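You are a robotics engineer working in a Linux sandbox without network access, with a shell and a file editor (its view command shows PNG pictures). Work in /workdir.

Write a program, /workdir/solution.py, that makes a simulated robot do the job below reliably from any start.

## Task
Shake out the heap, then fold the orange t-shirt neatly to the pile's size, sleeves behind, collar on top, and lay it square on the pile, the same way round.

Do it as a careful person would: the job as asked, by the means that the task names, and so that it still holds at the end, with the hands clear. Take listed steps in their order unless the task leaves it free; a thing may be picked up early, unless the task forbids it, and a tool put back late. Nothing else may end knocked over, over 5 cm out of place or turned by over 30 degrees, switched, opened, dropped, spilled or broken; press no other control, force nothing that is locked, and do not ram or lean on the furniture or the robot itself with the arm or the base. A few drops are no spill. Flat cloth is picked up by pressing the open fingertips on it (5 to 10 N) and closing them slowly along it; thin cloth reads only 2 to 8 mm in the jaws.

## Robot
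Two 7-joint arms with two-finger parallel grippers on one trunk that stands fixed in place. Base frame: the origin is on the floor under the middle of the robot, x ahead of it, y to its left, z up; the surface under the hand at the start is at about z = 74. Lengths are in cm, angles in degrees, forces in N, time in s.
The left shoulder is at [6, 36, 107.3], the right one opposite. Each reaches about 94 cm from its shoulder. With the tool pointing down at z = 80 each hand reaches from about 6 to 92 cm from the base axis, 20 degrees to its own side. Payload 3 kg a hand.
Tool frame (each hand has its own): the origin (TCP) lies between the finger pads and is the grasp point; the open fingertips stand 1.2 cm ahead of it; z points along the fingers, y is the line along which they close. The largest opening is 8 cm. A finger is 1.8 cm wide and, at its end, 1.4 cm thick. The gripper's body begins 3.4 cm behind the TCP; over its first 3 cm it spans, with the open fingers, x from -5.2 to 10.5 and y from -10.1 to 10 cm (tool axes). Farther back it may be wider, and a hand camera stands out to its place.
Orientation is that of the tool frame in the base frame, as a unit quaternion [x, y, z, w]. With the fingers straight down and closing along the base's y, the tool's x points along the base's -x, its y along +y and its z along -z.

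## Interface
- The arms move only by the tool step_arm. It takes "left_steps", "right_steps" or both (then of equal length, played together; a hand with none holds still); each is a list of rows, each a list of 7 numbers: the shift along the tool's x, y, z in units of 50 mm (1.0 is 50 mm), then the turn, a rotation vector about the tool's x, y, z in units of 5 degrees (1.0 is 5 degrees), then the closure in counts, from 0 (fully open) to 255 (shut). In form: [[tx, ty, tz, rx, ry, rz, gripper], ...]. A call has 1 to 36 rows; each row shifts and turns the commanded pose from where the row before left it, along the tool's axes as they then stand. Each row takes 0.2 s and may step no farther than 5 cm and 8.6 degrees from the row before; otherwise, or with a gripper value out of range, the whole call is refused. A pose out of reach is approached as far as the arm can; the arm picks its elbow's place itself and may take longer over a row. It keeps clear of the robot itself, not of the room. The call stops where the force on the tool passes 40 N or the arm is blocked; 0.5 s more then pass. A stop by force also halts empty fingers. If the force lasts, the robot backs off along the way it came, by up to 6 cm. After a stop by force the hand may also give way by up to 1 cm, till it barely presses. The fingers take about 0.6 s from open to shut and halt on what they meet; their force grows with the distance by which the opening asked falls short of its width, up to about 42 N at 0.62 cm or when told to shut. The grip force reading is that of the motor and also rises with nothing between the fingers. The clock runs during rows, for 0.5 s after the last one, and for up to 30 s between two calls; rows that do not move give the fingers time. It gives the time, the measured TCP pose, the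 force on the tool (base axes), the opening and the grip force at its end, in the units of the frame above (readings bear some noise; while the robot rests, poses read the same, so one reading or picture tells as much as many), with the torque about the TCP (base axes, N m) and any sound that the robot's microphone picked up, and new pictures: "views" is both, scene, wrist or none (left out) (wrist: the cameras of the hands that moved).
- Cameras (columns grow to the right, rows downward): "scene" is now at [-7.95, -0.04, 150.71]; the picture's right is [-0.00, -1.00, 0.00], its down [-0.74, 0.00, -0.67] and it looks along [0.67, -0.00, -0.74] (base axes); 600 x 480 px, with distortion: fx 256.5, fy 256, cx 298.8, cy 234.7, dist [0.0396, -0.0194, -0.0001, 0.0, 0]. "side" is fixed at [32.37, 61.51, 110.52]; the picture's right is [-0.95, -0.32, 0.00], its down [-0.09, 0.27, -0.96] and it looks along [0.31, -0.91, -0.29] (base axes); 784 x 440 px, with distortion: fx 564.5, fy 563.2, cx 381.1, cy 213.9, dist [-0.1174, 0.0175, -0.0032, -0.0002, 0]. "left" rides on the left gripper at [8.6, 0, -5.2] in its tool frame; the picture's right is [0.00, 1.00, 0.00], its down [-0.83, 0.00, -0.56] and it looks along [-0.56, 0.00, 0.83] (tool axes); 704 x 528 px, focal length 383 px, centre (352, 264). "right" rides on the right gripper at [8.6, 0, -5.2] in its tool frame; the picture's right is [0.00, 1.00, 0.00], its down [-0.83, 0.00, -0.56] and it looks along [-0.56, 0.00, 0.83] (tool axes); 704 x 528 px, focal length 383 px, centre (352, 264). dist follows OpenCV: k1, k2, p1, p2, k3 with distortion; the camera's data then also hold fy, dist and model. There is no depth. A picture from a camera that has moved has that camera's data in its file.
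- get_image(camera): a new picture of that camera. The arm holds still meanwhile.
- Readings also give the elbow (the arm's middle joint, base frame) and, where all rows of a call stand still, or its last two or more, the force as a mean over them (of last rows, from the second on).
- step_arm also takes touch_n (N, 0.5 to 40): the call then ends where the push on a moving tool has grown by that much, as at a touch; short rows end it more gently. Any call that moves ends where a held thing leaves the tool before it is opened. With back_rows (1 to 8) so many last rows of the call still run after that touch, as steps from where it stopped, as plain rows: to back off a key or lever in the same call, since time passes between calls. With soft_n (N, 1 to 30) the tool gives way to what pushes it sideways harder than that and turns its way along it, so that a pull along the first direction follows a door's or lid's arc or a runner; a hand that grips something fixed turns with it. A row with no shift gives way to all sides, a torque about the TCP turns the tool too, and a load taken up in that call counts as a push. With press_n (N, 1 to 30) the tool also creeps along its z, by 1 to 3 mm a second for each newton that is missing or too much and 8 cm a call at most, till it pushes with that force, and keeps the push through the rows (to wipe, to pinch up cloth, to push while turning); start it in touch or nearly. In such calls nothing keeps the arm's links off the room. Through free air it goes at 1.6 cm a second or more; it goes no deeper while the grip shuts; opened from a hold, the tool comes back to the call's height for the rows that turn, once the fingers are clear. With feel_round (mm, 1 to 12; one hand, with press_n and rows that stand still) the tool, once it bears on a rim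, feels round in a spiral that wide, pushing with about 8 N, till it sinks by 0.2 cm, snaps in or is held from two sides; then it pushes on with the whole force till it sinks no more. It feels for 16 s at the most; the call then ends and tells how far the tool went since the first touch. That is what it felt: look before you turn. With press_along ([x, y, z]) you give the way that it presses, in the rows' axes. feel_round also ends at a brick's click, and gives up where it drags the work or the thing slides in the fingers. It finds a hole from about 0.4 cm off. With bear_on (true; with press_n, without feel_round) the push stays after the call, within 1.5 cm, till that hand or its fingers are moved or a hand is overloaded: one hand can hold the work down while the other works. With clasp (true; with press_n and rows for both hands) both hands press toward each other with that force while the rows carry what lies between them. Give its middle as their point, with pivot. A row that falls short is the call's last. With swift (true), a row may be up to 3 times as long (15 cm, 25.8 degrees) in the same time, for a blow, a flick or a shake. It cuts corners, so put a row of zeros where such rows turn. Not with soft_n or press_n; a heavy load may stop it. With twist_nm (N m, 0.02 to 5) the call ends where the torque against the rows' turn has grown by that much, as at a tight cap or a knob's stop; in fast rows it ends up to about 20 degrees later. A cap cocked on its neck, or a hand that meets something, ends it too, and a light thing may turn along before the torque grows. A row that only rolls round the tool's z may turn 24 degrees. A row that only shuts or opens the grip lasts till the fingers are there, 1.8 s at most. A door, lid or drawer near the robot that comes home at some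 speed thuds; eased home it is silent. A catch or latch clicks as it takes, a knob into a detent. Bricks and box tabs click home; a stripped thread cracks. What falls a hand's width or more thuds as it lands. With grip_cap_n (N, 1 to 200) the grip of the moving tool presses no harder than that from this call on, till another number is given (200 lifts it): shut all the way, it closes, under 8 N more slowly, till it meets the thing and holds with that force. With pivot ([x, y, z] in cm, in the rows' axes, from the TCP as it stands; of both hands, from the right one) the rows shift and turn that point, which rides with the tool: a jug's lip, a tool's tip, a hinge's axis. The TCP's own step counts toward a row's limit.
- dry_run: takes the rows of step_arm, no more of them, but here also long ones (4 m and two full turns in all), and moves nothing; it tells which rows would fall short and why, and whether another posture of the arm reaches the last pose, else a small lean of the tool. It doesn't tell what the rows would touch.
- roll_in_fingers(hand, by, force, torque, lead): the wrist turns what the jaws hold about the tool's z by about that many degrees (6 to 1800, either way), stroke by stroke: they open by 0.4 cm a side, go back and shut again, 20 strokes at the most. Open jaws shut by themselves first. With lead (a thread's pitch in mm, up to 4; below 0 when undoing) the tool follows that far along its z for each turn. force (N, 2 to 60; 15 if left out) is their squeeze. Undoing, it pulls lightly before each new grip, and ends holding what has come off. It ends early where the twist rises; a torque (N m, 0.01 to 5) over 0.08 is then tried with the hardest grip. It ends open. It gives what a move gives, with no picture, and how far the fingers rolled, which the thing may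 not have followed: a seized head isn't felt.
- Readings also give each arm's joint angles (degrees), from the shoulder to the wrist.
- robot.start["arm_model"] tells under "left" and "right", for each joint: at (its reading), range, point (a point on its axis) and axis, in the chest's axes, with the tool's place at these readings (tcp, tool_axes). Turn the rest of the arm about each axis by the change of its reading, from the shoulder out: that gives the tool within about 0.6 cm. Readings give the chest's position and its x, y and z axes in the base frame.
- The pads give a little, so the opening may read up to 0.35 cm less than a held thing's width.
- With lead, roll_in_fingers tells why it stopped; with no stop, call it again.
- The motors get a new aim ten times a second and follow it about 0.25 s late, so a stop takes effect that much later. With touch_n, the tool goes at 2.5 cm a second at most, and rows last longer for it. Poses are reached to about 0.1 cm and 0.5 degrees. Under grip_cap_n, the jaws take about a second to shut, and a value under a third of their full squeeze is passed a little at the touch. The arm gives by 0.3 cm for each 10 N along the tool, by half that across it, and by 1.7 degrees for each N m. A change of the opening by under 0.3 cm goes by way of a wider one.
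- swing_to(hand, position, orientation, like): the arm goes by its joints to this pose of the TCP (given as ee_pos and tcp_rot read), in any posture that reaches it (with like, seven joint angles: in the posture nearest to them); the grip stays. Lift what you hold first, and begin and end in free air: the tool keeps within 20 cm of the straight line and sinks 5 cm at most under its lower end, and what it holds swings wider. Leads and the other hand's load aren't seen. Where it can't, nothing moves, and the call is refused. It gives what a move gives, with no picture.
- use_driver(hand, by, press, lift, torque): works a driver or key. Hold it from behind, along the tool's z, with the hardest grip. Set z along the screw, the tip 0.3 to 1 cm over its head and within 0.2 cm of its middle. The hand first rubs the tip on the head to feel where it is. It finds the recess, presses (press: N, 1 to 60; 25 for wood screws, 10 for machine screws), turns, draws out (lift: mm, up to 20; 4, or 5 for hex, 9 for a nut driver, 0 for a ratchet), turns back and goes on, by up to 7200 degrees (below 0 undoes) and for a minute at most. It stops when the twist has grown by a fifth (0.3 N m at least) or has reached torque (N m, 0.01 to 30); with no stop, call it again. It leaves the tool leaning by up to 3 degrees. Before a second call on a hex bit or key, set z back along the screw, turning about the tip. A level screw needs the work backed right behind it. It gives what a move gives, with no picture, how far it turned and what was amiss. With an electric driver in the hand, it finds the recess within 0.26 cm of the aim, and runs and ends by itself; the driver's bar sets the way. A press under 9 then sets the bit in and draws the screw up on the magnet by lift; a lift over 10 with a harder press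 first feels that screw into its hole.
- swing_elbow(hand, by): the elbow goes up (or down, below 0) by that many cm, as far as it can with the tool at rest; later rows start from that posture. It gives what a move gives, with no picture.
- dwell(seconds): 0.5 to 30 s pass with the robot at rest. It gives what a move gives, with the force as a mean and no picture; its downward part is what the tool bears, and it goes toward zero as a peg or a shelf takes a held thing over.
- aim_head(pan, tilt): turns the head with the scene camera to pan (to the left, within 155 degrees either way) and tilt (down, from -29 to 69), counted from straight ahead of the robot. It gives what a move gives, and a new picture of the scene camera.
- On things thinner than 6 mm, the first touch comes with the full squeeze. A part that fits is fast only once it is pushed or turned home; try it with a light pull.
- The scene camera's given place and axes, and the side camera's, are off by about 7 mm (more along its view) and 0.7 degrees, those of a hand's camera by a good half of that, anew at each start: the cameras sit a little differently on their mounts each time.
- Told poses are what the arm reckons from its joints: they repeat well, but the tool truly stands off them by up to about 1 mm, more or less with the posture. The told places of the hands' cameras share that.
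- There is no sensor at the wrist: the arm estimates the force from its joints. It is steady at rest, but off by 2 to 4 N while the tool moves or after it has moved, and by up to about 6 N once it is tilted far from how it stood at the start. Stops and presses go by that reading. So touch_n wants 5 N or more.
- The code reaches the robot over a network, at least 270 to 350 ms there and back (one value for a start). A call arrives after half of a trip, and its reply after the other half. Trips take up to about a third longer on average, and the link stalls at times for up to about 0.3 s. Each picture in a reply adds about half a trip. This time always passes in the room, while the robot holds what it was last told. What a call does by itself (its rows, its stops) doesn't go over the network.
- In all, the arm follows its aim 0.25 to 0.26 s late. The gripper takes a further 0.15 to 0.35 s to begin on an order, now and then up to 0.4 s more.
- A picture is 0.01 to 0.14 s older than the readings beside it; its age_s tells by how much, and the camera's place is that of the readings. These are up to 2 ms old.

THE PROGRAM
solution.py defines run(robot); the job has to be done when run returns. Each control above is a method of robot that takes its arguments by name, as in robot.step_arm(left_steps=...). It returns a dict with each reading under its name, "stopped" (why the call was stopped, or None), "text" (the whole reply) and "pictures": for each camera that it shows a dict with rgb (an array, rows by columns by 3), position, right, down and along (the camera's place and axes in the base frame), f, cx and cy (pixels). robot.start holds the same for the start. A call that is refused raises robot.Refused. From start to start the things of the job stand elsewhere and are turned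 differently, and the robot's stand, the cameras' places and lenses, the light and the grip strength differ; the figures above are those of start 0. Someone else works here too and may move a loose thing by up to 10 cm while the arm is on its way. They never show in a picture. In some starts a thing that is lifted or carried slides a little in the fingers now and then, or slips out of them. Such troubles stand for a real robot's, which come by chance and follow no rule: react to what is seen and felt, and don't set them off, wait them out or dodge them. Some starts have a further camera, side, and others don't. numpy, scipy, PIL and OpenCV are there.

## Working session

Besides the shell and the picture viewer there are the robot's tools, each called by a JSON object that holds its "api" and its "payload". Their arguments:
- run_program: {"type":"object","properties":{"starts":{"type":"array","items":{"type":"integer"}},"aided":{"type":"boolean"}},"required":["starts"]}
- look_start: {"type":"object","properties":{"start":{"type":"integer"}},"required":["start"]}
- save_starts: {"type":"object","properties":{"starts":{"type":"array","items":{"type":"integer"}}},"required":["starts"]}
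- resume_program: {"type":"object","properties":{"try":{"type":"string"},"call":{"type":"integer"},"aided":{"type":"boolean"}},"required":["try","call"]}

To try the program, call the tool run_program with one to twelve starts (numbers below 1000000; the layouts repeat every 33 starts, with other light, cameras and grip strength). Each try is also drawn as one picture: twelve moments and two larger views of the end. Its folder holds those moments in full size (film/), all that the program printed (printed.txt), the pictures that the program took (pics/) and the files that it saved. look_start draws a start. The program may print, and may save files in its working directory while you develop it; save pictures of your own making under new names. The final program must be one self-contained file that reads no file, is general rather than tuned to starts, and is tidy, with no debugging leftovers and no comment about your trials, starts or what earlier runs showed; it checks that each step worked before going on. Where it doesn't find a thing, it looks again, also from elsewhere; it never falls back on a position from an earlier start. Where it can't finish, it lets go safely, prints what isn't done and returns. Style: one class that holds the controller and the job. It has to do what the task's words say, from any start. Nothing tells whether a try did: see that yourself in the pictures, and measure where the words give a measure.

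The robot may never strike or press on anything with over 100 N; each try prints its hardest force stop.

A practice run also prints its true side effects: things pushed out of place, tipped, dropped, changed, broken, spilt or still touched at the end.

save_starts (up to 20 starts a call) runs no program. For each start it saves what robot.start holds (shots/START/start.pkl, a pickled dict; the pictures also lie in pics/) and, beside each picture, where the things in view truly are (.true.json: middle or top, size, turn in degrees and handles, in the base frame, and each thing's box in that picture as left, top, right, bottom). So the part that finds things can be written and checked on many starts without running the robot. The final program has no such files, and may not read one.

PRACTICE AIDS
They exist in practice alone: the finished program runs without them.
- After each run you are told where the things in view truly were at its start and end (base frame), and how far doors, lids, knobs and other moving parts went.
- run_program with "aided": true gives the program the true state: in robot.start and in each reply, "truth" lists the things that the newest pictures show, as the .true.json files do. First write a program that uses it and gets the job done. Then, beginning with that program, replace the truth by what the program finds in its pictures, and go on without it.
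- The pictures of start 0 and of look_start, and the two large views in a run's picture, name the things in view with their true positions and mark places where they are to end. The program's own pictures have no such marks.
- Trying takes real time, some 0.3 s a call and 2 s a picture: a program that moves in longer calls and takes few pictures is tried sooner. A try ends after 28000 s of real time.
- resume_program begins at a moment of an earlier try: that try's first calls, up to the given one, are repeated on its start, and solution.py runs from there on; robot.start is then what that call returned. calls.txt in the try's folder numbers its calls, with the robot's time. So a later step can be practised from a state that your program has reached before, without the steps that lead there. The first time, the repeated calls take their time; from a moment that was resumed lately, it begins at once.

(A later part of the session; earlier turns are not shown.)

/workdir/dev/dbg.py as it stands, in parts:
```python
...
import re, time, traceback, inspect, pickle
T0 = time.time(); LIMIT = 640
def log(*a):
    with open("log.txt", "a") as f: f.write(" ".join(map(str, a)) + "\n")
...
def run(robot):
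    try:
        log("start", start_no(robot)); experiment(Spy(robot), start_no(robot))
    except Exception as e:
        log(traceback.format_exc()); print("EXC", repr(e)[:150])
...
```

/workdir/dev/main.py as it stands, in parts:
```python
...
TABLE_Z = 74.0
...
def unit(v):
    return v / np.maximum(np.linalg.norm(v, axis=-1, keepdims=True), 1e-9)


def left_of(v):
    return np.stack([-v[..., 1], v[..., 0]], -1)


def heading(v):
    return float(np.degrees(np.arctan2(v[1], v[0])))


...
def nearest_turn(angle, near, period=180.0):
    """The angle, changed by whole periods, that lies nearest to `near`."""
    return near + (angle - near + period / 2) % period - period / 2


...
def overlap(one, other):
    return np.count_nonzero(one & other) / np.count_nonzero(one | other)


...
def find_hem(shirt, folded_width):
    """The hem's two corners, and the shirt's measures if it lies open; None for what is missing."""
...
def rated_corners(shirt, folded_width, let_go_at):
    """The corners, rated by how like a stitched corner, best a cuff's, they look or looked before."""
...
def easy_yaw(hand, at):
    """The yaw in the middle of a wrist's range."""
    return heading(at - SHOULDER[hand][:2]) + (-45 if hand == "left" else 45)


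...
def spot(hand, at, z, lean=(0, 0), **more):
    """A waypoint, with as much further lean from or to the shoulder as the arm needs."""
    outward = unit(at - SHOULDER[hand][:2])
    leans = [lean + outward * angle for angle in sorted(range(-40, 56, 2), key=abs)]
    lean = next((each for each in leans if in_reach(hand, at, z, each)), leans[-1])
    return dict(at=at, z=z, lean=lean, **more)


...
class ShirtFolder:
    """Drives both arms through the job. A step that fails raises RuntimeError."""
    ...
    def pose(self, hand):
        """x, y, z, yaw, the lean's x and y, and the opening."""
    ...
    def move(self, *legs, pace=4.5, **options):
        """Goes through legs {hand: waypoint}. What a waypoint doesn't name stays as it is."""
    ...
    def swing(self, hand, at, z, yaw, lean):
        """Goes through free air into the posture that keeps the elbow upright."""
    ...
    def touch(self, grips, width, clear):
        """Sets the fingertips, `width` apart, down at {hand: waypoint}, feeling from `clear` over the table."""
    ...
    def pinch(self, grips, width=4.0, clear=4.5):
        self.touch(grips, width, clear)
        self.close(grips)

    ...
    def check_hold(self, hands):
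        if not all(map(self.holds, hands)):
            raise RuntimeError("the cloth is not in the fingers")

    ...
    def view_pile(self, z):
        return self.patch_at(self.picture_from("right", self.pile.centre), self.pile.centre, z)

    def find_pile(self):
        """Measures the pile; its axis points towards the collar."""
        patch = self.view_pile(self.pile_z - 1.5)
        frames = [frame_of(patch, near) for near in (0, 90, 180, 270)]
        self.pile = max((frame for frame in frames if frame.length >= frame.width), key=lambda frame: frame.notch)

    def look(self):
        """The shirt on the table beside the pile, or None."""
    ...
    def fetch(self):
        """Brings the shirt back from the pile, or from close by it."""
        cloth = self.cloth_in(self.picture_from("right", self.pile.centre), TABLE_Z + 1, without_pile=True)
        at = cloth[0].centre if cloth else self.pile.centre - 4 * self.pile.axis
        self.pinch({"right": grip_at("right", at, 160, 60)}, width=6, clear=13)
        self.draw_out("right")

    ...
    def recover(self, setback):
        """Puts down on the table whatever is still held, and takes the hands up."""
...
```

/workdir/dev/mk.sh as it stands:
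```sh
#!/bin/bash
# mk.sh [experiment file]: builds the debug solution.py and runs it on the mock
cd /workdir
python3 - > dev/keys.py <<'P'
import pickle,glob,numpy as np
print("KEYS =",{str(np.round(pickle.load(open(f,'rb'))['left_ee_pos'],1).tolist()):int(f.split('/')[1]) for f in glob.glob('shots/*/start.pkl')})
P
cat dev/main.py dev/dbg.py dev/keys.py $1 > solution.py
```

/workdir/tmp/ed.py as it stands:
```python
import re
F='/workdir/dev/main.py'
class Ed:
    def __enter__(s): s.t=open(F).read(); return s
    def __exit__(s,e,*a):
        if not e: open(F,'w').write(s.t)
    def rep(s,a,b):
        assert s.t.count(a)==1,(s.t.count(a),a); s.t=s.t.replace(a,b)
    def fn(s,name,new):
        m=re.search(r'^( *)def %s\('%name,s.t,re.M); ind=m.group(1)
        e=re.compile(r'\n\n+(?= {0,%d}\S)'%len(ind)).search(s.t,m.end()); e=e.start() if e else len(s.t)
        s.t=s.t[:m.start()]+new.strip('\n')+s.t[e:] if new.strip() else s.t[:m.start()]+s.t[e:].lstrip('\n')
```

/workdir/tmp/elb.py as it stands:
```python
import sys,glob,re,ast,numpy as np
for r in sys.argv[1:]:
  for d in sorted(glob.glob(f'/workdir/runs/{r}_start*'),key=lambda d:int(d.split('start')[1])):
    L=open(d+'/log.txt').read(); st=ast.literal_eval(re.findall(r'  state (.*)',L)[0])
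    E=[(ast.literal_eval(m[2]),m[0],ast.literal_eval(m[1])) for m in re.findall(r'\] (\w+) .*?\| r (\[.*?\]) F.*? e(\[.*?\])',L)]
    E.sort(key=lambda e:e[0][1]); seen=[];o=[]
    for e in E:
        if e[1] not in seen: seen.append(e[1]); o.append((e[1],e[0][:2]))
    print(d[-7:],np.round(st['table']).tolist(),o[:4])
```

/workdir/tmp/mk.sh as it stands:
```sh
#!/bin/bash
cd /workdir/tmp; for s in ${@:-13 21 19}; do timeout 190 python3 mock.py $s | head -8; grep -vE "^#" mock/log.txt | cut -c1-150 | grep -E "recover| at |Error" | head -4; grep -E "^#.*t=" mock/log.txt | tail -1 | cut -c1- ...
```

{"api": "run_program", "payload": {"starts": [6,1,12,8,11,20], "aided": true}}

```text
start 6: the program ran to its end; ended at 151 s after 79 calls; force stops 0; side effects: none; picture: runs/030_start6/film.png
truly, at the start (base frame, cm): orange painting t-shirt middle [69.1, 10.4, 76.2], its own corners (two of the hem, then the upper outer ends) [[63.8, 8.9, 74.3], [69.6, 10.9, 74.2], [71.4, 3.8, 74.1], [66.6, 22.4, 74.2]], the middle of its top edge [74.2, 13.1, 74.2], 22% lying open; folded orange t-shirt middle [68.0, -22.6, 78.1], turned -60.0 degrees; folded orange t-shirt middle [68.6, -22.2, 76.0], turned -63.0 degrees; shirt pile board middle [68.2, -22.0, 74.5], turned -61.0 degrees
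truly, at the end (base frame, cm): orange painting t-shirt middle [69.1, 10.4, 76.2], its own corners (two of the hem, then the upper outer ends) [[63.8, 8.9, 74.3], [69.6, 10.9, 74.2], [71.4, 3.8, 74.1], [66.6, 22.4, 74.2]], the middle of its top edge [74.2, 13.1, 74.2], 22% lying open; folded orange t-shirt middle [68.0, -22.5, 78.1], turned -60.0 degrees; folded orange t-shirt middle [68.5, -22.1, 76.0], turned -63.0 degrees; shirt pile board middle [68.2, -22.0, 74.5], turned -61.0 degrees

start 1: the program ran to its end; ended at 155 s after 79 calls; force stops 2, the hardest at 40 N; side effects: none; picture: runs/030_start1/film.png
truly, at the start (base frame, cm): orange painting t-shirt middle [60.0, 1.5, 76.2], its own corners (two of the hem, then the upper outer ends) [[55.0, -1.0, 74.3], [60.4, 2.1, 74.2], [63.5, -4.6, 74.1], [55.2, 12.9, 74.2]], the middle of its top edge [64.5, 5.2, 74.2], 22% lying open; folded orange t-shirt middle [57.4, -38.6, 78.1], turned -75.0 degrees; folded orange t-shirt middle [58.4, -37.3, 76.0], turned -78.0 degrees; shirt pile board middle [57.8, -38.0, 74.5], turned -77.0 degrees
truly, at the end (base frame, cm): orange painting t-shirt middle [60.0, 1.5, 76.2], its own corners (two of the hem, then the upper outer ends) [[55.0, -1.0, 74.3], [60.4, 2.1, 74.2], [63.5, -4.6, 74.1], [55.2, 12.9, 74.2]], the middle of its top edge [64.5, 5.2, 74.2], 22% lying open; folded orange t-shirt middle [57.5, -38.6, 78.1], turned -75.0 degrees; folded orange t-shirt middle [58.4, -37.3, 76.0], turned -78.0 degrees; shirt pile board middle [57.8, -38.0, 74.5], turned -77.0 degrees

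start 12: the program ran to its end; ended at 150 s after 78 calls; force stops 0; side effects: none; picture: runs/030_start12/film.png
truly, at the start (base frame, cm): orange painting t-shirt middle [66.7, 10.1, 76.2], its own corners (two of the hem, then the upper outer ends) [[61.5, 8.1, 74.3], [67.1, 10.6, 74.2], [69.5, 3.7, 74.1], [63.1, 21.9, 74.2]], the middle of its top edge [71.5, 13.3, 74.2], 22% lying open; folded orange t-shirt middle [64.3, -22.3, 78.1], turned -77.0 degrees; folded orange t-shirt middle [65.3, -21.1, 76.0], turned -79.0 degrees; shirt pile board middle [64.7, -21.7, 74.5], turned -78.0 degrees
truly, at the end (base frame, cm): orange painting t-shirt middle [66.7, 10.1, 76.2], its own corners (two of the hem, then the upper outer ends) [[61.5, 8.1, 74.3], [67.1, 10.6, 74.2], [69.5, 3.7, 74.1], [63.1, 21.9, 74.2]], the middle of its top edge [71.5, 13.3, 74.2], 22% lying open; folded orange t-shirt middle [64.3, -22.3, 78.1], turned -77.0 degrees; folded orange t-shirt middle [65.3, -21.1, 76.0], turned -79.0 degrees; shirt pile board middle [64.7, -21.7, 74.5], turned -78.0 degrees

start 8: the program ran to its end; ended at 106 s after 59 calls; force stops 2, the hardest at 40 N; side effects: class pile is still touched; picture: runs/030_start8/film.png
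truly, at the start (base frame, cm): orange painting t-shirt middle [66.5, 10.2, 76.2], its own corners (two of the hem, then the upper outer ends) [[61.9, 7.2, 74.3], [66.8, 10.8, 74.2], [70.6, 4.5, 74.1], [60.5, 21.0, 74.2]], the middle of its top edge [70.6, 14.3, 74.2], 22% lying open; folded orange t-shirt middle [62.7, -26.6, 78.1], turned -75.0 degrees; folded orange t-shirt middle [63.7, -25.4, 76.0], turned -78.0 degrees; shirt pile board middle [63.1, -26.1, 74.5], turned -76.0 degrees
truly, at the end (base frame, cm): orange painting t-shirt middle [66.5, 10.2, 76.2], its own corners (two of the hem, then the upper outer ends) [[61.9, 7.2, 74.3], [66.8, 10.8, 74.2], [70.6, 4.5, 74.1], [60.5, 21.0, 74.2]], the middle of its top edge [70.6, 14.3, 74.2], 22% lying open; folded orange t-shirt middle [62.7, -26.5, 78.1], turned -75.0 degrees; folded orange t-shirt middle [63.7, -25.3, 76.0], turned -77.0 degrees; shirt pile board middle [63.1, -26.1, 74.5], turned -76.0 degrees
EXC RuntimeError('stopped in row 1 (right hand): the force on the tool passed its limit at 40 N (the readings are from after the stop); the commanded pose

start 11: the program ran to its end; ended at 88 s after 51 calls; force stops 1, the hardest at 40 N; side effects: class pile is still touched; picture: runs/030_start11/film.png
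truly, at the start (base frame, cm): orange painting t-shirt middle [56.2, -0.5, 76.2], its own corners (two of the hem, then the upper outer ends) [[51.1, -2.6, 74.3], [56.7, 0.0, 74.2], [59.2, -6.8, 74.1], [52.4, 11.2, 74.2]], the middle of its top edge [61.0, 2.8, 74.2], 22% lying open; folded orange t-shirt middle [59.0, -26.1, 78.1], turned -107.0 degrees; folded orange t-shirt middle [59.9, -26.0, 76.0], turned -110.0 degrees; shirt pile board middle [59.6, -25.8, 74.5], turned -108.0 degrees
truly, at the end (base frame, cm): orange painting t-shirt middle [56.2, -0.5, 76.2], its own corners (two of the hem, then the upper outer ends) [[51.1, -2.6, 74.3], [56.7, 0.0, 74.2], [59.2, -6.8, 74.1], [52.4, 11.2, 74.2]], the middle of its top edge [61.0, 2.8, 74.2], 22% lying open; folded orange t-shirt middle [59.0, -26.1, 78.1], turned -107.0 degrees; folded orange t-shirt middle [59.9, -26.0, 76.0], turned -110.0 degrees; shirt pile board middle [59.6, -25.8, 74.5], turned -108.0 degrees
EXC RuntimeError('stopped in row 5 (right hand): the force on the tool passed its limit at 40 N (the readings are from after the stop); the commanded pose

start 20: the program ran to its end; ended at 146 s after 78 calls; force stops 3, the hardest at 40 N; side effects: none; picture: runs/030_start20/film.png
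truly, at the start (base frame, cm): orange painting t-shirt middle [63.0, 4.9, 76.2], its own corners (two of the hem, then the upper outer ends) [[57.7, 3.2, 74.3], [63.5, 5.4, 74.2], [65.5, -1.7, 74.1], [60.2, 16.9, 74.2]], the middle of its top edge [68.0, 7.8, 74.2], 22% lying open; folded orange t-shirt middle [56.3, -33.4, 78.1], turned -76.0 degrees; folded orange t-shirt middle [57.3, -32.2, 76.0], turned -78.0 degrees; shirt pile board middle [56.7, -32.9, 74.5], turned -77.0 degrees
truly, at the end (base frame, cm): orange painting t-shirt middle [63.0, 4.9, 76.2], its own corners (two of the hem, then the upper outer ends) [[57.7, 3.2, 74.3], [63.5, 5.4, 74.2], [65.5, -1.7, 74.1], [60.2, 16.9, 74.2]], the middle of its top edge [68.0, 7.8, 74.2], 22% lying open; folded orange t-shirt middle [56.3, -33.5, 78.1], turned -75.0 degrees; folded orange t-shirt middle [57.3, -32.2, 76.0], turned -78.0 degrees; shirt pile board middle [56.7, -32.9, 74.5], turned -77.0 degrees
```

```bash
cd /workdir; python3 tmp/elb.py 030; grep -h NOTE runs/030_*/log.txt | sed -E 's/[0-9.-]+/N/g' | sort | uniq -c | sort -rn | head -20; grep -h -B1 -A1 "raise_elbow" runs/030_start6/log.txt | cut -c1-200; grep -h "REFUSED" runs/030*/log.txt | head -3
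```

```text
_start1 [[24.0, -64.0], [105.0, 64.0]] [('chunks', [25, -42]), ('raise_elbow', [32, -38]), ('swing', [-3, -37]), ('survey', [24, -36])]
_start6 [[35.0, -56.0], [116.0, 74.0]] [('chunks', [28, -38]), ('survey', [31, -37]), ('picture_from', [31, -37]), ('swing', [7, -36])]
_start8 [[29.0, -55.0], [109.0, 69.0]] [('swing', [5, -36]), ('chunks', [22, -36]), ('survey', [27, -34]), ('picture_from', [27, -34])]
start11 [[24.0, -64.0], [101.0, 62.0]] [('swing', [0, -39]), ('chunks', [32, -37]), ('raise_elbow', [33, -37]), ('survey', [24, -33])]
start12 [[29.0, -53.0], [109.0, 75.0]] [('survey', [29, -36]), ('picture_from', [29, -36]), ('swing', [7, -36]), ('chunks', [23, -36])]
start20 [[25.0, -60.0], [104.0, 69.0]] [('chunks', [28, -43]), ('swing', [-3, -38]), ('raise_elbow', [32, -38]), ('survey', [23, -34])]
     12     NOTE right hand out of reach, approached as far as the arm can: row N
#28 [30s t=52.0] chunks | r [52.6, 11.3, 100.3] F[0, 2, -2] g0.0/28 e[23, -25, 132] 
#29 [30s t=53.5] raise_elbow | r [52.6, 11.3, 100.2] F[0, 1, -1] g0.0/28 e[21, -23, 133] 
    NOTE right hand out of reach, approached as far as the arm can: row 1
--
#34 [35s t=62.1] chunks | r [86.7, -12.3, 94.0] F[-1, -1, 1] g0.0/28 e[36, -30, 119] 
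#35 [35s t=63.2] raise_elbow | r [86.7, -12.3, 94.1] F[-1, -1, 1] g0.0/28 e[36, -30, 119] 
    NOTE right hand out of reach, approached as far as the arm can: row 1
```

```bash
cd /workdir; for s in 8 11; do tail -32 runs/030_start$s/log.txt | grep '^#' | cut -c1-170 | tail -9; done; grep -E "\| r " runs/030_start20/log.txt | sed -E 's/^#([0-9]+) \[[^]]*\] (\w+).*\| r (\[[^]]*\]) (F\[[^]]*\]).* e(\[[^]]*\]) ?(STOP)?.*/\1 \2 \3 \4 \5 \6/' | tr -d ',' | sed -n '10,80p' | paste - - - ; grep -h "passed its" runs/028*/log.txt | cut -c1-200
```

```text
#51 [51s t=89.4] chunks | r [67.9, -25.4, 86.9] F[-1, 1, -1] g8.01/0 e[28, -34, 131] 
#52 [52s t=91.0] chunks | r [66.5, -25.7, 86.3] F[0, 0, 0] g4.0/0 e[28, -34, 131] 
#53 [54s t=94.5] chunks | r [66.6, -25.7, 80.4] F[0, 0, 0] g3.98/0 e[31, -34, 129] STOP row 7 (right hand): the force on the tool changed by as much as was a
#54 [57s t=97.3] chunks | r [66.5, -25.7, 80.0] F[0, 2, 2] g7.98/0 e[31, -34, 128] 
#55 [58s t=98.5] chunks | r [66.5, -25.7, 86.9] F[0, 0, -2] g7.98/0 e[28, -34, 132] 
#56 [59s t=100.2] chunks | r [55.5, -28.7, 89.7] F[0, 1, -1] g4.97/0 e[19, -35, 137] 
#57 [60s t=101.2] chunks | r [55.4, -28.7, 86.2] F[0, 1, 0] g4.97/0 e[21, -35, 136] 
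#58 [61s t=104.6] chunks | r [55.4, -28.7, 80.4] F[-1, 1, 0] g4.97/0 e[25, -35, 134] STOP row 7 (right hand): the force on the tool passed its limit at 40 N (t
#59 [62s t=105.7] chunks | r [55.4, -28.7, 80.4] F[0, 1, 0] g5.46/0 e[25, -35, 134] STOP row 1 (right hand): the force on the tool passed its limit at 40 N (t
#43 [39s t=73.1] chunks | r [44.1, -21.4, 84.6] F[-1, 0, 1] g7.96/0 e[16, -33, 138] 
#44 [40s t=74.7] chunks | r [44.1, -21.4, 92.2] F[0, 1, 1] g7.96/0 e[9, -34, 140] 
#45 [40s t=75.7] chunks | r [44.1, -21.4, 94.1] F[-1, 1, 1] g7.96/0 e[7, -34, 140] 
#46 [41s t=77.3] chunks | r [50.4, -23.4, 93.7] F[0, 1, 0] g2.51/0 e[13, -34, 139] 
#47 [42s t=78.9] chunks | r [56.6, -25.3, 93.4] F[0, 0, 0] g2.51/0 e[18, -34, 138] 
#48 [43s t=80.5] chunks | r [62.9, -27.4, 93.1] F[0, 0, 1] g2.51/0 e[22, -35, 136] 
#49 [43s t=81.9] chunks | r [64.4, -27.8, 86.0] F[-1, 0, 2] g2.51/0 e[27, -34, 133] 
#50 [45s t=85.3] chunks | r [64.4, -27.8, 80.3] F[-1, 0, 1] g2.51/0 e[30, -35, 130] STOP row 7 (right hand): the force on the tool changed by as much as was a
#51 [47s t=87.3] chunks | r [64.4, -27.8, 80.3] F[-1, 0, 2] g7.11/0 e[30, -35, 130] STOP row 5 (right hand): the force on the tool passed its limit at 40 N (t
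21 chunks [51.6 -24.4 112.6] F[1 0 0] [-1 -36 139] 	22 chunks [51.2 -17.0 107.3] F[1 1 -1] [4 -33 140] 	23 chunks [50.8 -9.3 101.9] F[-2 1 0] [10 -32 139] 
24 chunks [50.3 -1.8 96.5] F[1 0 -2] [17 -30 137] 	25 chunks [49.9 5.8 91.1] F[1 -1 0] [24 -27 133] 	26 chunks [49.6 11.4 87.0] F[1 0 1] [26 -23 129] 
27 chunks [49.5 11.3 93.2] F[-1 0 0] [24 -24 132] 	28 chunks [49.4 11.2 100.3] F[2 2 -2] [22 -25 134] 	29 raise_elbow [49.5 11.3 100.3] F[1 1 -1] [22 -25 134] 
30 chunks [55.7 1.4 100.2] F[0 -1 1] [22 -29 135] 	31 chunks [62.2 -8.6 100.2] F[0 1 1] [23 -33 135] 	32 chunks [68.6 -18.4 100.1] F[-1 2 1] [26 -36 133] 
33 chunks [75.0 -28.2 100.1] F[0 0 -1] [29 -39 130] 	34 chunks [76.9 -27.8 93.5] F[1 -1 0] [32 -39 126] 	35 raise_elbow [76.9 -27.8 93.6] F[1 1 -1] [32 -38 127] 
36 chunks [70.1 -29.6 92.3] F[1 0 -1] [28 -38 132] 	37 chunks [63.7 -31.3 90.2] F[0 1 -1] [24 -39 135] 	38 chunks [58.5 -32.7 86.1] F[1 2 0] [22 -39 136] 
39 chunks [52.3 -34.4 83.2] F[0 0 -2] [22 -39 136] 	40 chunks [52.4 -34.3 83.2] F[1 0 -1] [22 -39 136] 	41 chunks [45.7 -36.0 83.0] F[0 3 1] [17 -39 138] 
42 chunks [40.7 -37.3 84.6] F[2 1 0] [12 -35 139] 	43 chunks [40.6 -37.2 92.2] F[2 0 -2] [3 -30 139] 	44 chunks [40.6 -37.3 94.1] F[1 2 0] [2 -29 139] 
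45 chunks [47.1 -35.6 93.9] F[0 2 0] [8 -31 140] 	46 chunks [53.4 -34.0 93.6] F[0 0 0] [14 -35 139] 	47 chunks [59.7 -32.4 93.3] F[0 2 1] [20 -40 137] 
48 chunks [61.3 -32.0 86.4] F[0 0 1] [25 -42 133] 	49 chunks [61.3 -32.0 79.9] F[-1 1 2] [28 -43 130] STOP	50 chunks [61.3 -32.0 80.0] F[0 0 3] [28 -43 130] 
51 chunks [61.3 -32.0 87.0] F[1 0 -1] [24 -42 134] 	52 chunks [59.9 -32.4 86.2] F[0 0 1] [24 -42 134] 	53 chunks [59.9 -32.4 79.9] F[-2 1 5] [28 -43 131] STOP
54 chunks [59.8 -32.4 80.0] F[1 1 4] [28 -43 131] 	55 chunks [59.9 -32.4 86.9] F[1 0 0] [23 -42 134] 	56 chunks [48.7 -35.1 89.8] F[0 2 0] [13 -35 139] 
57 chunks [48.7 -35.2 86.2] F[1 1 0] [16 -38 138] 	58 chunks [48.7 -35.2 80.4] F[1 1 0] [22 -42 135] STOP	59 chunks [48.7 -35.2 79.9] F[0 0 4] [22 -42 135] 
60 chunks [48.8 -35.2 86.9] F[2 -1 0] [16 -38 138] 	61 swing [50.0 -35.6 102.0] F[0 2 -1] [6 -36 140] 	64 chunks [48.1 -27.9 97.6] F[2 3 0] [7 -35 140] 
65 chunks [46.2 -20.2 93.3] F[2 0 0] [10 -34 140] 	66 chunks [44.9 -14.3 90.1] F[0 1 -1] [13 -32 139] 	67 chunks [48.2 -14.3 99.6] F[1 1 0] [10 -33 140] 
68 chunks [53.2 -14.3 114.1] F[1 1 0] [9 -34 140] 	69 chunks [58.2 -14.4 125.0] F[2 2 0] [14 -33 139] 	70 chunks [74.0 -14.2 120.2] F[2 0 0] [24 -31 134] 
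71 chunks [76.5 -14.2 113.9] F[0 2 0] [25 -31 133] 	72 chunks [63.7 -14.2 103.3] F[2 1 0] [18 -32 138] 	73 chunks [50.1 -14.3 91.7] F[0 1 -1] [14 -32 139] 
74 chunks [39.8 -14.3 83.0] F[0 0 -1] [17 -31 138] 	75 chunks [38.7 -14.4 83.2] F[3 0 0] [17 -31 138] 	76 chunks [35.3 -14.3 85.0] F[1 1 -2] [12 -32 139] 
77 chunks [38.4 -16.3 90.5] F[0 1 1] [7 -35 140] 	78 chunks [51.0 -24.3 92.0] F[0 0 -1] [14 -34 139] 	
#78 [986s t=229.4] close | l [36.9, 36.0, 75.3] F[0, 0, 7] g0.32/8 e[22, 31, 135] | r [65.3, 3.1, 75.5] F[-1, 1, 0] g0.46/6 e[33, -22, 119] STOP row 5 (left hand): the force on the tool passed its lim
#48 [427s t=115.6] close | l [38.8, 39.1, 75.4] F[1, 0, 2] g1.99/0 e[24, 33, 135] | r [46.8, -1.3, 75.6] F[-1, 0, 3] g2.03/0 e[27, -23, 129] STOP row 4 (left hand): the force on the tool passed its li
#49 [435s t=117.0] close | l [38.8, 39.1, 75.4] F[0, 1, 1] g0.36/15 e[24, 33, 135] | r [46.8, -1.2, 75.6] F[1, 1, 2] g0.36/9 e[27, -23, 129] STOP row 1 (left hand): the force on the tool passed its li
#63 [845s t=177.2] close | l [38.6, 50.1, 75.4] F[-2, 0, 0] g2.03/0 e[25, 38, 134] | r [46.7, 6.8, 75.6] F[-1, 1, 0] g1.9/1 e[26, -19, 126] STOP row 4 (left hand): the force on the tool passed its lim
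#78 [815s t=210.8] close | l [65.0, 27.8, 75.6] F[1, -1, 1] g4.0/0 e[31, 28, 127] | r [38.1, -9.6, 75.4] F[-1, 0, 0] g3.97/0 e[24, -26, 133] STOP row 2 (right hand): the force on the tool passed its l
#47 [413s t=124.5] touch | l [67.4, 28.0, 75.6] F[0, -2, 5] g3.01/0 e[32, 29, 126] | r [39.7, -8.7, 75.4] F[-1, 2, 0] g3.93/0 e[24, -26, 132] STOP row 4 (right hand): the force on the tool passed its 
#48 [425s t=126.5] close | l [67.4, 28.0, 75.6] F[-2, -1, 1] g2.0/0 e[32, 29, 126] | r [39.9, -8.6, 75.4] F[0, 2, -1] g1.76/0 e[25, -26, 132] STOP row 4 (right hand): the force on the tool passed its 
#49 [433s t=127.8] close | l [67.4, 28.0, 75.6] F[-2, 0, 2] g0.43/13 e[32, 29, 126] | r [40.0, -8.6, 75.4] F[0, 1, 2] g0.47/8 e[25, -26, 132] STOP row 1 (right hand): the force on the tool passed its 
#50 [440s t=129.0] close | l [67.4, 28.0, 75.6] F[-2, -1, 2] g0.36/33 e[32, 29, 126] | r [40.1, -8.6, 75.4] F[0, 1, 2] g0.49/6 e[25, -26, 132] STOP row 2 (right hand): the force on the tool passed its
#60 [625s t=165.0] touch | l [66.2, 22.9, 75.6] F[-2, 2, 3] g3.97/0 e[31, 25, 126] | r [41.5, -16.9, 75.3] F[0, -1, 4] g3.97/0 e[25, -31, 133] STOP row 5 (right hand): the force on the tool passed its
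```

```bash
cd /workdir/tmp; cat > e5.py <<'P'
from ed import Ed
with Ed() as e:
    e.fn('raise_elbow','')
    e.rep("for hand in grips}, pace=1, touch_n=5.5)","for hand in grips}, pace=0.36, touch_n=5.5)")
    e.fn('lay_on_pile','''
    def lay_on_pile(self, packet):
        """Hangs the packet from its fold and draws it over the pile, which turns it face up."""
        self.find_pile()
        way, top, drop = self.pile.axis, self.pile_z, packet.length - 4.5
        grip = packet.centre - (packet.length / 2 - 4.4) * packet.axis
        end = self.pile.centre - (packet.length / 2 - 7.6) * way
        yaw = nearest_turn(heading(packet.axis) - 90, 30)
        self.swing("right", grip, TABLE_Z + 18, yaw, (0, 0))
        self.pinch({"right": dict(at=grip, yaw=yaw, lean=(0, 0))}, width=8, clear=6)
        self.move({"right": spot("right", grip, TABLE_Z + 12)},
                  {"right": spot("right", grip, top + drop + 3)}, pace=2.5)
        self.check_hold(["right"])
        yaw = nearest_turn(yaw + heading(-way) - heading(packet.axis), easy_yaw("right", end), 360)

        def over(ahead, height, lean=0):
            return {"right": spot("right", end + ahead * way, top + height, lean * way, yaw=yaw)}

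        self.move(over(drop + 5, drop + 3), over(drop + 7, drop - 3.5), pace=3)
        self.check_hold(["right"])
        self.move(over(drop - 5, drop - 6), over(5, 6, 12), over(0, 4.2, 18), pace=2)
        self.move({"right": dict(opening=8.0)}, {"right": dict(rows=2)})
        self.move(over(-12, 3.6), over(-12, 15), pace=2)

    def rub_pile(self, at, width, push, **stroke):
        """Sets the fingertips, `width` apart, on the shirt on the pile and makes a stroke with a light push."""
        yaw = nearest_turn(heading(self.pile.axis), 30)
        if self.pose("right")[2] > self.pile_z + 12:
            self.swing("right", at, self.pile_z + 16, yaw, (0, 0))
        self.touch({"right": dict(at=at, yaw=yaw, lean=(0, 0))}, width, clear=self.pile_z + 7 - TABLE_Z)
        with suppress(RuntimeError):
            self.move({"right": dict(stroke, by=(0, 0, -0.01), rows=6)}, {"right": dict(rows=2)},
                      pace=0.4, press_n=push)
        self.move({"right": dict(z=self.pile_z + 10)})
''')
    e.fn('smooth','''
    def smooth(self):
        """Spreads the fingers on the shirt, which presses out the creases of the grip."""
        for along, width, push in ((5.5, 2.5, 3), (4, 4, 3), (-7.5, 5, 8)):
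            self.rub_pile(self.pile.centre + along * self.pile.axis, width, push, opening=8.0)
''')
    e.fn('square_up','''
    def square_up(self):
        """Slides the shirt under the fingertips till none of its edges overhangs the pile."""
        pile = self.pile
        axes = np.array([pile.axis, left_of(pile.axis)])
        for allowed in (1.3, 1.4, 1.5, None):
            patch = self.view_pile(self.pile_z + 1.5)
            low, high = np.percentile((patch.outline - pile.centre) @ axes.T, [1, 99], axis=0)
            overhang = np.max(np.array([-low, high]) - (pile.length / 2, pile.width / 2))
            if patch.face_up and overhang < (allowed or 2.0):
                return
            if not (allowed and patch.face_up and overhang < 7):
                raise RuntimeError("the shirt does not lie square on the pile")
            slide = -(0.65 * (low + high) + 1.1 * unit(low + high)) @ axes
            self.rub_pile(pile.centre - slide, 8, 7, at=pile.centre)
''')
    e.rep("def rub_pile(self, at, width","def rub_pile(self, start, width")
    e.rep('self.swing("right", at, self.pile_z + 16','self.swing("right", start, self.pile_z + 16')
    e.rep('self.touch({"right": dict(at=at, yaw=yaw, lean=(0, 0))}, width, clear=self.pile_z','self.touch({"right": dict(at=start, yaw=yaw, lean=(0, 0))}, width, clear=self.pile_z')
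    e.rep('''            try:
                shirt = self.look()
                if not shirt:
                    self.fetch()
                    continue
                hem, flat = find_hem(shirt, self.pile.width)
                if flat and flat.axes[0, 0] > 0.95:
                    if flat.flaw < allowed_flaw:
                        return flat
                    allowed_flaw += 0.4
                tips, let_go_at = rated_corners(shirt, self.pile.width, let_go_at), []
                repeats = sum(overlap(shirt.mask, mask) > 0.82 for mask in seen)
                seen.append(shirt.mask)
''','''            if not (shirt := self.look()):
                self.fetch()
                continue
            hem, flat = find_hem(shirt, self.pile.width)
            if flat and flat.axes[0, 0] > 0.95:
                if flat.flaw < allowed_flaw:
                    return flat
                allowed_flaw = min(allowed_flaw + 0.4, 3.2)
            tips, let_go_at = rated_corners(shirt, self.pile.width, let_go_at), []
            repeats = sum(overlap(shirt.mask, mask) > 0.82 for mask in seen)
            stuck = len(seen) > 1 and all(overlap(shirt.mask, mask) > 0.82 for mask in seen[-2:])
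            seen.append(shirt.mask)
            try:
''')
    e.rep("if hem and repeats < 2 and (grips","if hem and not stuck and repeats < 3 and (grips")
P
python3 e5.py; cd ..; sed -i 's/LIMIT = 640/LIMIT = 1000/' dev/dbg.py; cat > dev/x6.py <<'P'
def experiment(robot, no):
    s = ShirtFolder(robot); s.run()
    if s.pile.centre[0] < 57:
        log("FETCH TEST"); s.recover(RuntimeError("test"))
        if not s.look(): s.fetch(); s.look()
P
dev/mk.sh; tmp/mk.sh 13; dev/mk.sh dev/x6.py
```

```text
#172 [5s t=371.9] swing | r [59.4, -33.1, 118.0] F[0, 0, 0] 
```

```bash
cd /workdir/tmp; python3 - <<'P'
from ed import Ed
with Ed() as e:
    e.rep("if hem and not stuck and repeats < 3 and (grips","if hem and repeats < 3 and (grips")
    e.rep('''            stuck = len(seen) > 1 and all(overlap(shirt.mask, mask) > 0.82 for mask in seen[-2:])
''','')
P
cd ..; dev/mk.sh dev/x6.py; python3 -c "import ast;ast.parse(open('solution.py').read())"
```

```text
(no output)
```

{"api": "run_program", "payload": {"starts": [42,43,45,47,49,51,53,55,56,58,39,60], "aided": true}}

```text
start 42: the program ran to its end; ended at 516 s after 167 calls; force stops 0; side effects: none; picture: runs/031_start42/film.png
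truly, at the start (base frame, cm): orange painting t-shirt middle [58.0, 10.5, 76.2], its own corners (two of the hem, then the upper outer ends) [[53.4, 7.4, 74.3], [58.3, 11.2, 74.2], [62.2, 4.9, 74.1], [51.9, 21.2, 74.2]], the middle of its top edge [62.0, 14.7, 74.2], 22% lying open; folded orange t-shirt middle [59.3, -26.7, 78.1], turned -94.0 degrees; folded orange t-shirt middle [60.3, -26.8, 76.0], turned -97.0 degrees; shirt pile board middle [59.9, -26.2, 74.5], turned -96.0 degrees
truly, at the end (base frame, cm): orange painting t-shirt middle [57.5, -26.1, 80.4], its own corners (two of the hem, then the upper outer ends) [[68.4, -20.8, 79.9], [63.4, -31.1, 80.5], [61.5, -21.2, 80.8], [57.6, -29.9, 79.9]], the middle of its top edge [69.6, -27.3, 79.3], 28% lying open; folded orange t-shirt middle [59.3, -26.7, 78.1], turned -94.0 degrees; folded orange t-shirt middle [60.3, -26.8, 76.0], turned -97.0 degrees; shirt pile board middle [59.9, -26.2, 74.5], turned -96.0 degrees

start 43: the program ran to its end; ended at 492 s after 171 calls; force stops 0; side effects: none; picture: runs/031_start43/film.png
truly, at the start (base frame, cm): orange painting t-shirt middle [63.5, 4.1, 76.2], its own corners (two of the hem, then the upper outer ends) [[58.4, 2.0, 74.3], [64.0, 4.7, 74.2], [66.6, -2.2, 74.1], [59.6, 15.8, 74.2]], the middle of its top edge [68.2, 7.4, 74.2], 22% lying open; folded orange t-shirt middle [64.6, -27.5, 78.1], turned -90.0 degrees; folded orange t-shirt middle [65.6, -27.2, 76.0], turned -93.0 degrees; shirt pile board middle [65.1, -27.0, 74.5], turned -91.0 degrees
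truly, at the end (base frame, cm): orange painting t-shirt middle [62.9, -26.9, 80.4], its own corners (two of the hem, then the upper outer ends) [[72.9, -20.7, 80.3], [69.8, -33.7, 79.9], [68.2, -21.5, 81.3], [64.4, -31.7, 79.9]], the middle of its top edge [75.0, -26.4, 79.3], 29% lying open; folded orange t-shirt middle [64.6, -27.4, 78.1], turned -90.0 degrees; folded orange t-shirt middle [65.6, -27.2, 76.0], turned -93.0 degrees; shirt pile board middle [65.1, -27.0, 74.5], turned -91.0 degrees

start 45: the program ran to its end; ended at 1002 s after 323 calls; force stops 2, the hardest at 40 N; side effects: class tee is still touched; picture: runs/031_start45/film.png
truly, at the start (base frame, cm): orange painting t-shirt middle [66.7, 10.1, 76.2], its own corners (two of the hem, then the upper outer ends) [[61.5, 8.1, 74.3], [67.1, 10.6, 74.2], [69.5, 3.7, 74.1], [63.1, 21.9, 74.2]], the middle of its top edge [71.5, 13.3, 74.2], 22% lying open; folded orange t-shirt middle [64.3, -22.3, 78.1], turned -77.0 degrees; folded orange t-shirt middle [65.3, -21.1, 76.0], turned -79.0 degrees; shirt pile board middle [64.7, -21.7, 74.5], turned -78.0 degrees
truly, at the end (base frame, cm): orange painting t-shirt middle [49.7, 23.1, 74.7], its own corners (two of the hem, then the upper outer ends) [[56.1, 2.4, 74.5], [45.2, 1.8, 75.0], [55.7, 35.9, 75.1], [46.3, 31.9, 76.2]], the middle of its top edge [49.0, 42.7, 74.2], 53% lying open; folded orange t-shirt middle [65.3, -21.1, 76.0], turned -79.0 degrees; shirt pile board middle [64.7, -21.7, 74.5], turned -78.0 degrees; folded orange t-shirt middle [64.3, -22.3, 78.1], turned -77.0 degrees
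EXC TimeoutError('sim limit')

start 47: the program ran to its end; ended at 1003 s after 325 calls; force stops 3, the hardest at 40 N; side effects: none; picture: runs/031_start47/film.png
truly, at the start (base frame, cm): orange painting t-shirt middle [63.4, 4.7, 76.2], its own corners (two of the hem, then the upper outer ends) [[58.6, 1.9, 74.3], [63.7, 5.3, 74.2], [67.3, -1.1, 74.1], [57.8, 15.7, 74.2]], the middle of its top edge [67.6, 8.7, 74.2], 22% lying open; folded orange t-shirt middle [62.7, -23.1, 78.1], turned -98.0 degrees; folded orange t-shirt middle [63.7, -23.4, 76.0], turned -101.0 degrees; shirt pile board middle [63.3, -22.7, 74.5], turned -99.0 degrees
truly, at the end (base frame, cm): orange painting t-shirt middle [62.8, -23.1, 80.7], its own corners (two of the hem, then the upper outer ends) [[72.6, -16.0, 80.3], [70.6, -30.4, 79.9], [64.6, -19.1, 80.7], [64.5, -25.8, 80.7]], the middle of its top edge [73.5, -24.4, 79.3], 27% lying open; folded orange t-shirt middle [62.7, -23.1, 78.1], turned -98.0 degrees; folded orange t-shirt middle [63.7, -23.4, 76.0], turned -101.0 degrees; shirt pile board middle [63.3, -22.7, 74.5], turned -99.0 degrees
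EXC TimeoutError('sim limit')

start 49: the program ran to its end; ended at 1001 s after 325 calls; force stops 0; side effects: class tee is still touched; picture: runs/031_start49/film.png
truly, at the start (base frame, cm): orange painting t-shirt middle [65.0, 0.0, 76.2], its own corners (two of the hem, then the upper outer ends) [[60.1, -2.5, 74.3], [65.4, 0.6, 74.2], [68.5, -6.1, 74.1], [60.1, 11.3, 74.2]], the middle of its top edge [69.5, 3.7, 74.2], 22% lying open; folded orange t-shirt middle [59.7, -32.0, 78.1], turned -77.0 degrees; folded orange t-shirt middle [60.8, -30.7, 76.0], turned -80.0 degrees; shirt pile board middle [60.1, -31.4, 74.5], turned -79.0 degrees
truly, at the end (base frame, cm): orange painting t-shirt middle [62.8, 13.4, 103.4], its own corners (two of the hem, then the upper outer ends) [[58.1, 26.8, 125.3], [58.0, -1.8, 124.4], [61.1, 1.6, 89.7], [69.6, 24.2, 90.7]], the middle of its top edge [66.7, 16.2, 83.9], 24% lying open
EXC TimeoutError('sim limit')

start 51: the program ran to its end; ended at 578 s after 196 calls; force stops 0; side effects: none; picture: runs/031_start51/film.png
truly, at the start (base frame, cm): orange painting t-shirt middle [61.9, -4.6, 76.2], its own corners (two of the hem, then the upper outer ends) [[57.4, -7.7, 74.3], [62.2, -3.9, 74.2], [66.2, -10.1, 74.1], [55.7, 6.0, 74.2]], the middle of its top edge [65.9, -0.3, 74.2], 22% lying open; folded orange t-shirt middle [56.4, -36.2, 78.1], turned -116.0 degrees; folded orange t-shirt middle [57.2, -35.8, 76.0], turned -119.0 degrees; shirt pile board middle [57.0, -36.1, 74.5], turned -118.0 degrees
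truly, at the end (base frame, cm): orange painting t-shirt middle [52.2, 19.3, 76.2], its own corners (two of the hem, then the upper outer ends) [[61.4, 3.5, 75.3], [53.3, 7.4, 75.2], [51.2, 17.3, 78.2], [49.7, 20.9, 76.2]], the middle of its top edge [43.4, 13.6, 77.1], 25% lying open; folded orange t-shirt middle [56.4, -36.2, 78.1], turned -116.0 degrees; folded orange t-shirt middle [57.2, -35.8, 76.0], turned -119.0 degrees; shirt pile board middle [57.0, -36.1, 74.5], turned -118.0 degrees

start 53: the program ran to its end; ended at 578 s after 201 calls; force stops 2, the hardest at 40 N; side effects: none; picture: runs/031_start53/film.png
truly, at the start (base frame, cm): orange painting t-shirt middle [63.0, 4.9, 76.2], its own corners (two of the hem, then the upper outer ends) [[57.7, 3.2, 74.3], [63.5, 5.4, 74.2], [65.5, -1.7, 74.1], [60.2, 16.9, 74.2]], the middle of its top edge [68.0, 7.8, 74.2], 22% lying open; folded orange t-shirt middle [56.3, -33.4, 78.1], turned -76.0 degrees; folded orange t-shirt middle [57.3, -32.2, 76.0], turned -78.0 degrees; shirt pile board middle [56.7, -32.9, 74.5], turned -77.0 degrees
truly, at the end (base frame, cm): orange painting t-shirt middle [51.4, 20.1, 76.1], its own corners (two of the hem, then the upper outer ends) [[57.8, 8.2, 74.2], [50.4, 6.6, 74.8], [49.1, 19.5, 76.4], [46.3, 22.5, 78.0]], the middle of its top edge [53.1, 11.0, 78.5], 24% lying open; folded orange t-shirt middle [56.3, -33.4, 78.1], turned -76.0 degrees; folded orange t-shirt middle [57.3, -32.2, 76.0], turned -78.0 degrees; shirt pile board middle [56.7, -32.9, 74.5], turned -77.0 degrees

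start 55: the program ran to its end; ended at 494 s after 166 calls; force stops 1, the hardest at 40 N; side effects: none; picture: runs/031_start55/film.png
truly, at the start (base frame, cm): orange painting t-shirt middle [62.2, 5.3, 76.2], its own corners (two of the hem, then the upper outer ends) [[57.1, 3.0, 74.3], [62.6, 5.8, 74.2], [65.4, -0.9, 74.1], [57.9, 16.8, 74.2]], the middle of its top edge [66.8, 8.7, 74.2], 22% lying open; folded orange t-shirt middle [58.7, -32.4, 78.1], turned -101.0 degrees; folded orange t-shirt middle [59.7, -32.6, 76.0], turned -103.0 degrees; shirt pile board middle [59.3, -32.0, 74.5], turned -102.0 degrees
truly, at the end (base frame, cm): orange painting t-shirt middle [57.9, -31.9, 80.3], its own corners (two of the hem, then the upper outer ends) [[67.7, -28.2, 79.3], [67.1, -38.4, 79.3], [61.9, -26.3, 81.3], [59.8, -36.5, 80.0]], the middle of its top edge [69.6, -33.0, 79.3], 28% lying open; folded orange t-shirt middle [58.7, -32.4, 78.1], turned -101.0 degrees; folded orange t-shirt middle [59.7, -32.6, 76.0], turned -103.0 degrees; shirt pile board middle [59.3, -32.0, 74.5], turned -102.0 degrees

start 56: the program ran to its end; ended at 547 s after 184 calls; force stops 2, the hardest at 40 N; side effects: none; picture: runs/031_start56/film.png
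truly, at the start (base frame, cm): orange painting t-shirt middle [65.9, 0.5, 76.2], its own corners (two of the hem, then the upper outer ends) [[61.0, -2.1, 74.3], [66.3, 1.1, 74.2], [69.5, -5.5, 74.1], [61.0, 11.8, 74.1]], the middle of its top edge [70.3, 4.2, 74.2], 22% lying open; folded orange t-shirt middle [56.1, -35.9, 78.1], turned -109.0 degrees; folded orange t-shirt middle [57.0, -35.6, 76.0], turned -111.0 degrees; shirt pile board middle [56.7, -35.6, 74.5], turned -110.0 degrees
truly, at the end (base frame, cm): orange painting t-shirt middle [52.1, 20.0, 76.1], its own corners (two of the hem, then the upper outer ends) [[57.6, 5.2, 74.5], [49.1, 6.4, 76.0], [52.4, 19.2, 77.1], [48.2, 21.4, 74.8]], the middle of its top edge [45.7, 15.0, 75.9], 24% lying open; folded orange t-shirt middle [56.1, -35.8, 78.1], turned -109.0 degrees; folded orange t-shirt middle [57.0, -35.6, 76.0], turned -111.0 degrees; shirt pile board middle [56.7, -35.6, 74.5], turned -110.0 degrees

start 58: the program ran to its end; ended at 486 s after 164 calls; force stops 0; side effects: none; picture: runs/031_start58/film.png
truly, at the start (base frame, cm): orange painting t-shirt middle [68.8, 0.2, 76.2], its own corners (two of the hem, then the upper outer ends) [[64.1, -2.7, 74.3], [69.1, 0.9, 74.2], [72.8, -5.5, 74.1], [63.1, 11.1, 74.2]], the middle of its top edge [72.9, 4.3, 74.2], 22% lying open; folded orange t-shirt middle [61.4, -35.0, 78.1], turned -97.0 degrees; folded orange t-shirt middle [62.4, -35.4, 76.0], turned -100.0 degrees; shirt pile board middle [61.9, -34.6, 74.5], turned -99.0 degrees
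truly, at the end (base frame, cm): orange painting t-shirt middle [59.7, -33.8, 80.3], its own corners (two of the hem, then the upper outer ends) [[69.0, -27.4, 79.5], [69.0, -37.3, 79.3], [63.8, -28.5, 81.7], [61.1, -38.7, 80.0]], the middle of its top edge [72.4, -34.2, 79.3], 28% lying open; folded orange t-shirt middle [61.4, -35.0, 78.1], turned -97.0 degrees; folded orange t-shirt middle [62.4, -35.4, 76.0], turned -100.0 degrees; shirt pile board middle [61.9, -34.6, 74.5], turned -99.0 degrees

start 39: the program ran to its end; ended at 1002 s after 331 calls; force stops 0; side effects: class tee is still touched; picture: runs/031_start39/film.png
truly, at the start (base frame, cm): orange painting t-shirt middle [69.1, 10.4, 76.2], its own corners (two of the hem, then the upper outer ends) [[63.8, 8.9, 74.3], [69.6, 10.9, 74.2], [71.4, 3.8, 74.1], [66.6, 22.4, 74.2]], the middle of its top edge [74.2, 13.1, 74.2], 22% lying open; folded orange t-shirt middle [68.0, -22.6, 78.1], turned -60.0 degrees; folded orange t-shirt middle [68.6, -22.2, 76.0], turned -63.0 degrees; shirt pile board middle [68.2, -22.0, 74.5], turned -61.0 degrees
truly, at the end (base frame, cm): orange painting t-shirt middle [51.4, 23.4, 74.7], its own corners (two of the hem, then the upper outer ends) [[54.6, 1.0, 75.8], [47.4, 1.7, 75.3], [56.7, 35.1, 75.2], [45.0, 34.3, 76.1]], the middle of its top edge [51.6, 42.4, 74.2], 49% lying open; folded orange t-shirt middle [68.6, -22.2, 76.0], turned -63.0 degrees; shirt pile board middle [68.2, -22.0, 74.5], turned -61.0 degrees; folded orange t-shirt middle [68.0, -22.7, 78.1], turned -60.0 degrees
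EXC TimeoutError('sim limit')

start 60: the program ran to its end; ended at 653 s after 218 calls; force stops 0; side effects: none; picture: runs/031_start60/film.png
truly, at the start (base frame, cm): orange painting t-shirt middle [65.8, 4.7, 76.2], its own corners (two of the hem, then the upper outer ends) [[60.7, 2.6, 74.3], [66.3, 5.3, 74.2], [68.7, -1.7, 74.1], [62.0, 16.4, 74.2]], the middle of its top edge [70.6, 8.0, 74.2], 22% lying open; folded orange t-shirt middle [58.3, -28.5, 78.1], turned -115.0 degrees; folded orange t-shirt middle [59.2, -28.0, 76.0], turned -118.0 degrees; shirt pile board middle [59.0, -28.3, 74.5], turned -116.0 degrees
truly, at the end (base frame, cm): orange painting t-shirt middle [57.4, -27.9, 80.3], its own corners (two of the hem, then the upper outer ends) [[68.4, -27.2, 79.7], [61.2, -36.4, 79.6], [63.9, -24.2, 81.4], [57.6, -32.1, 80.0]], the middle of its top edge [68.1, -34.0, 79.3], 30% lying open; folded orange t-shirt middle [58.4, -28.5, 78.1], turned -115.0 degrees; folded orange t-shirt middle [59.3, -28.0, 76.0], turned -118.0 degrees; shirt pile board middle [59.0, -28.3, 74.5], turned -116.0 degrees
```

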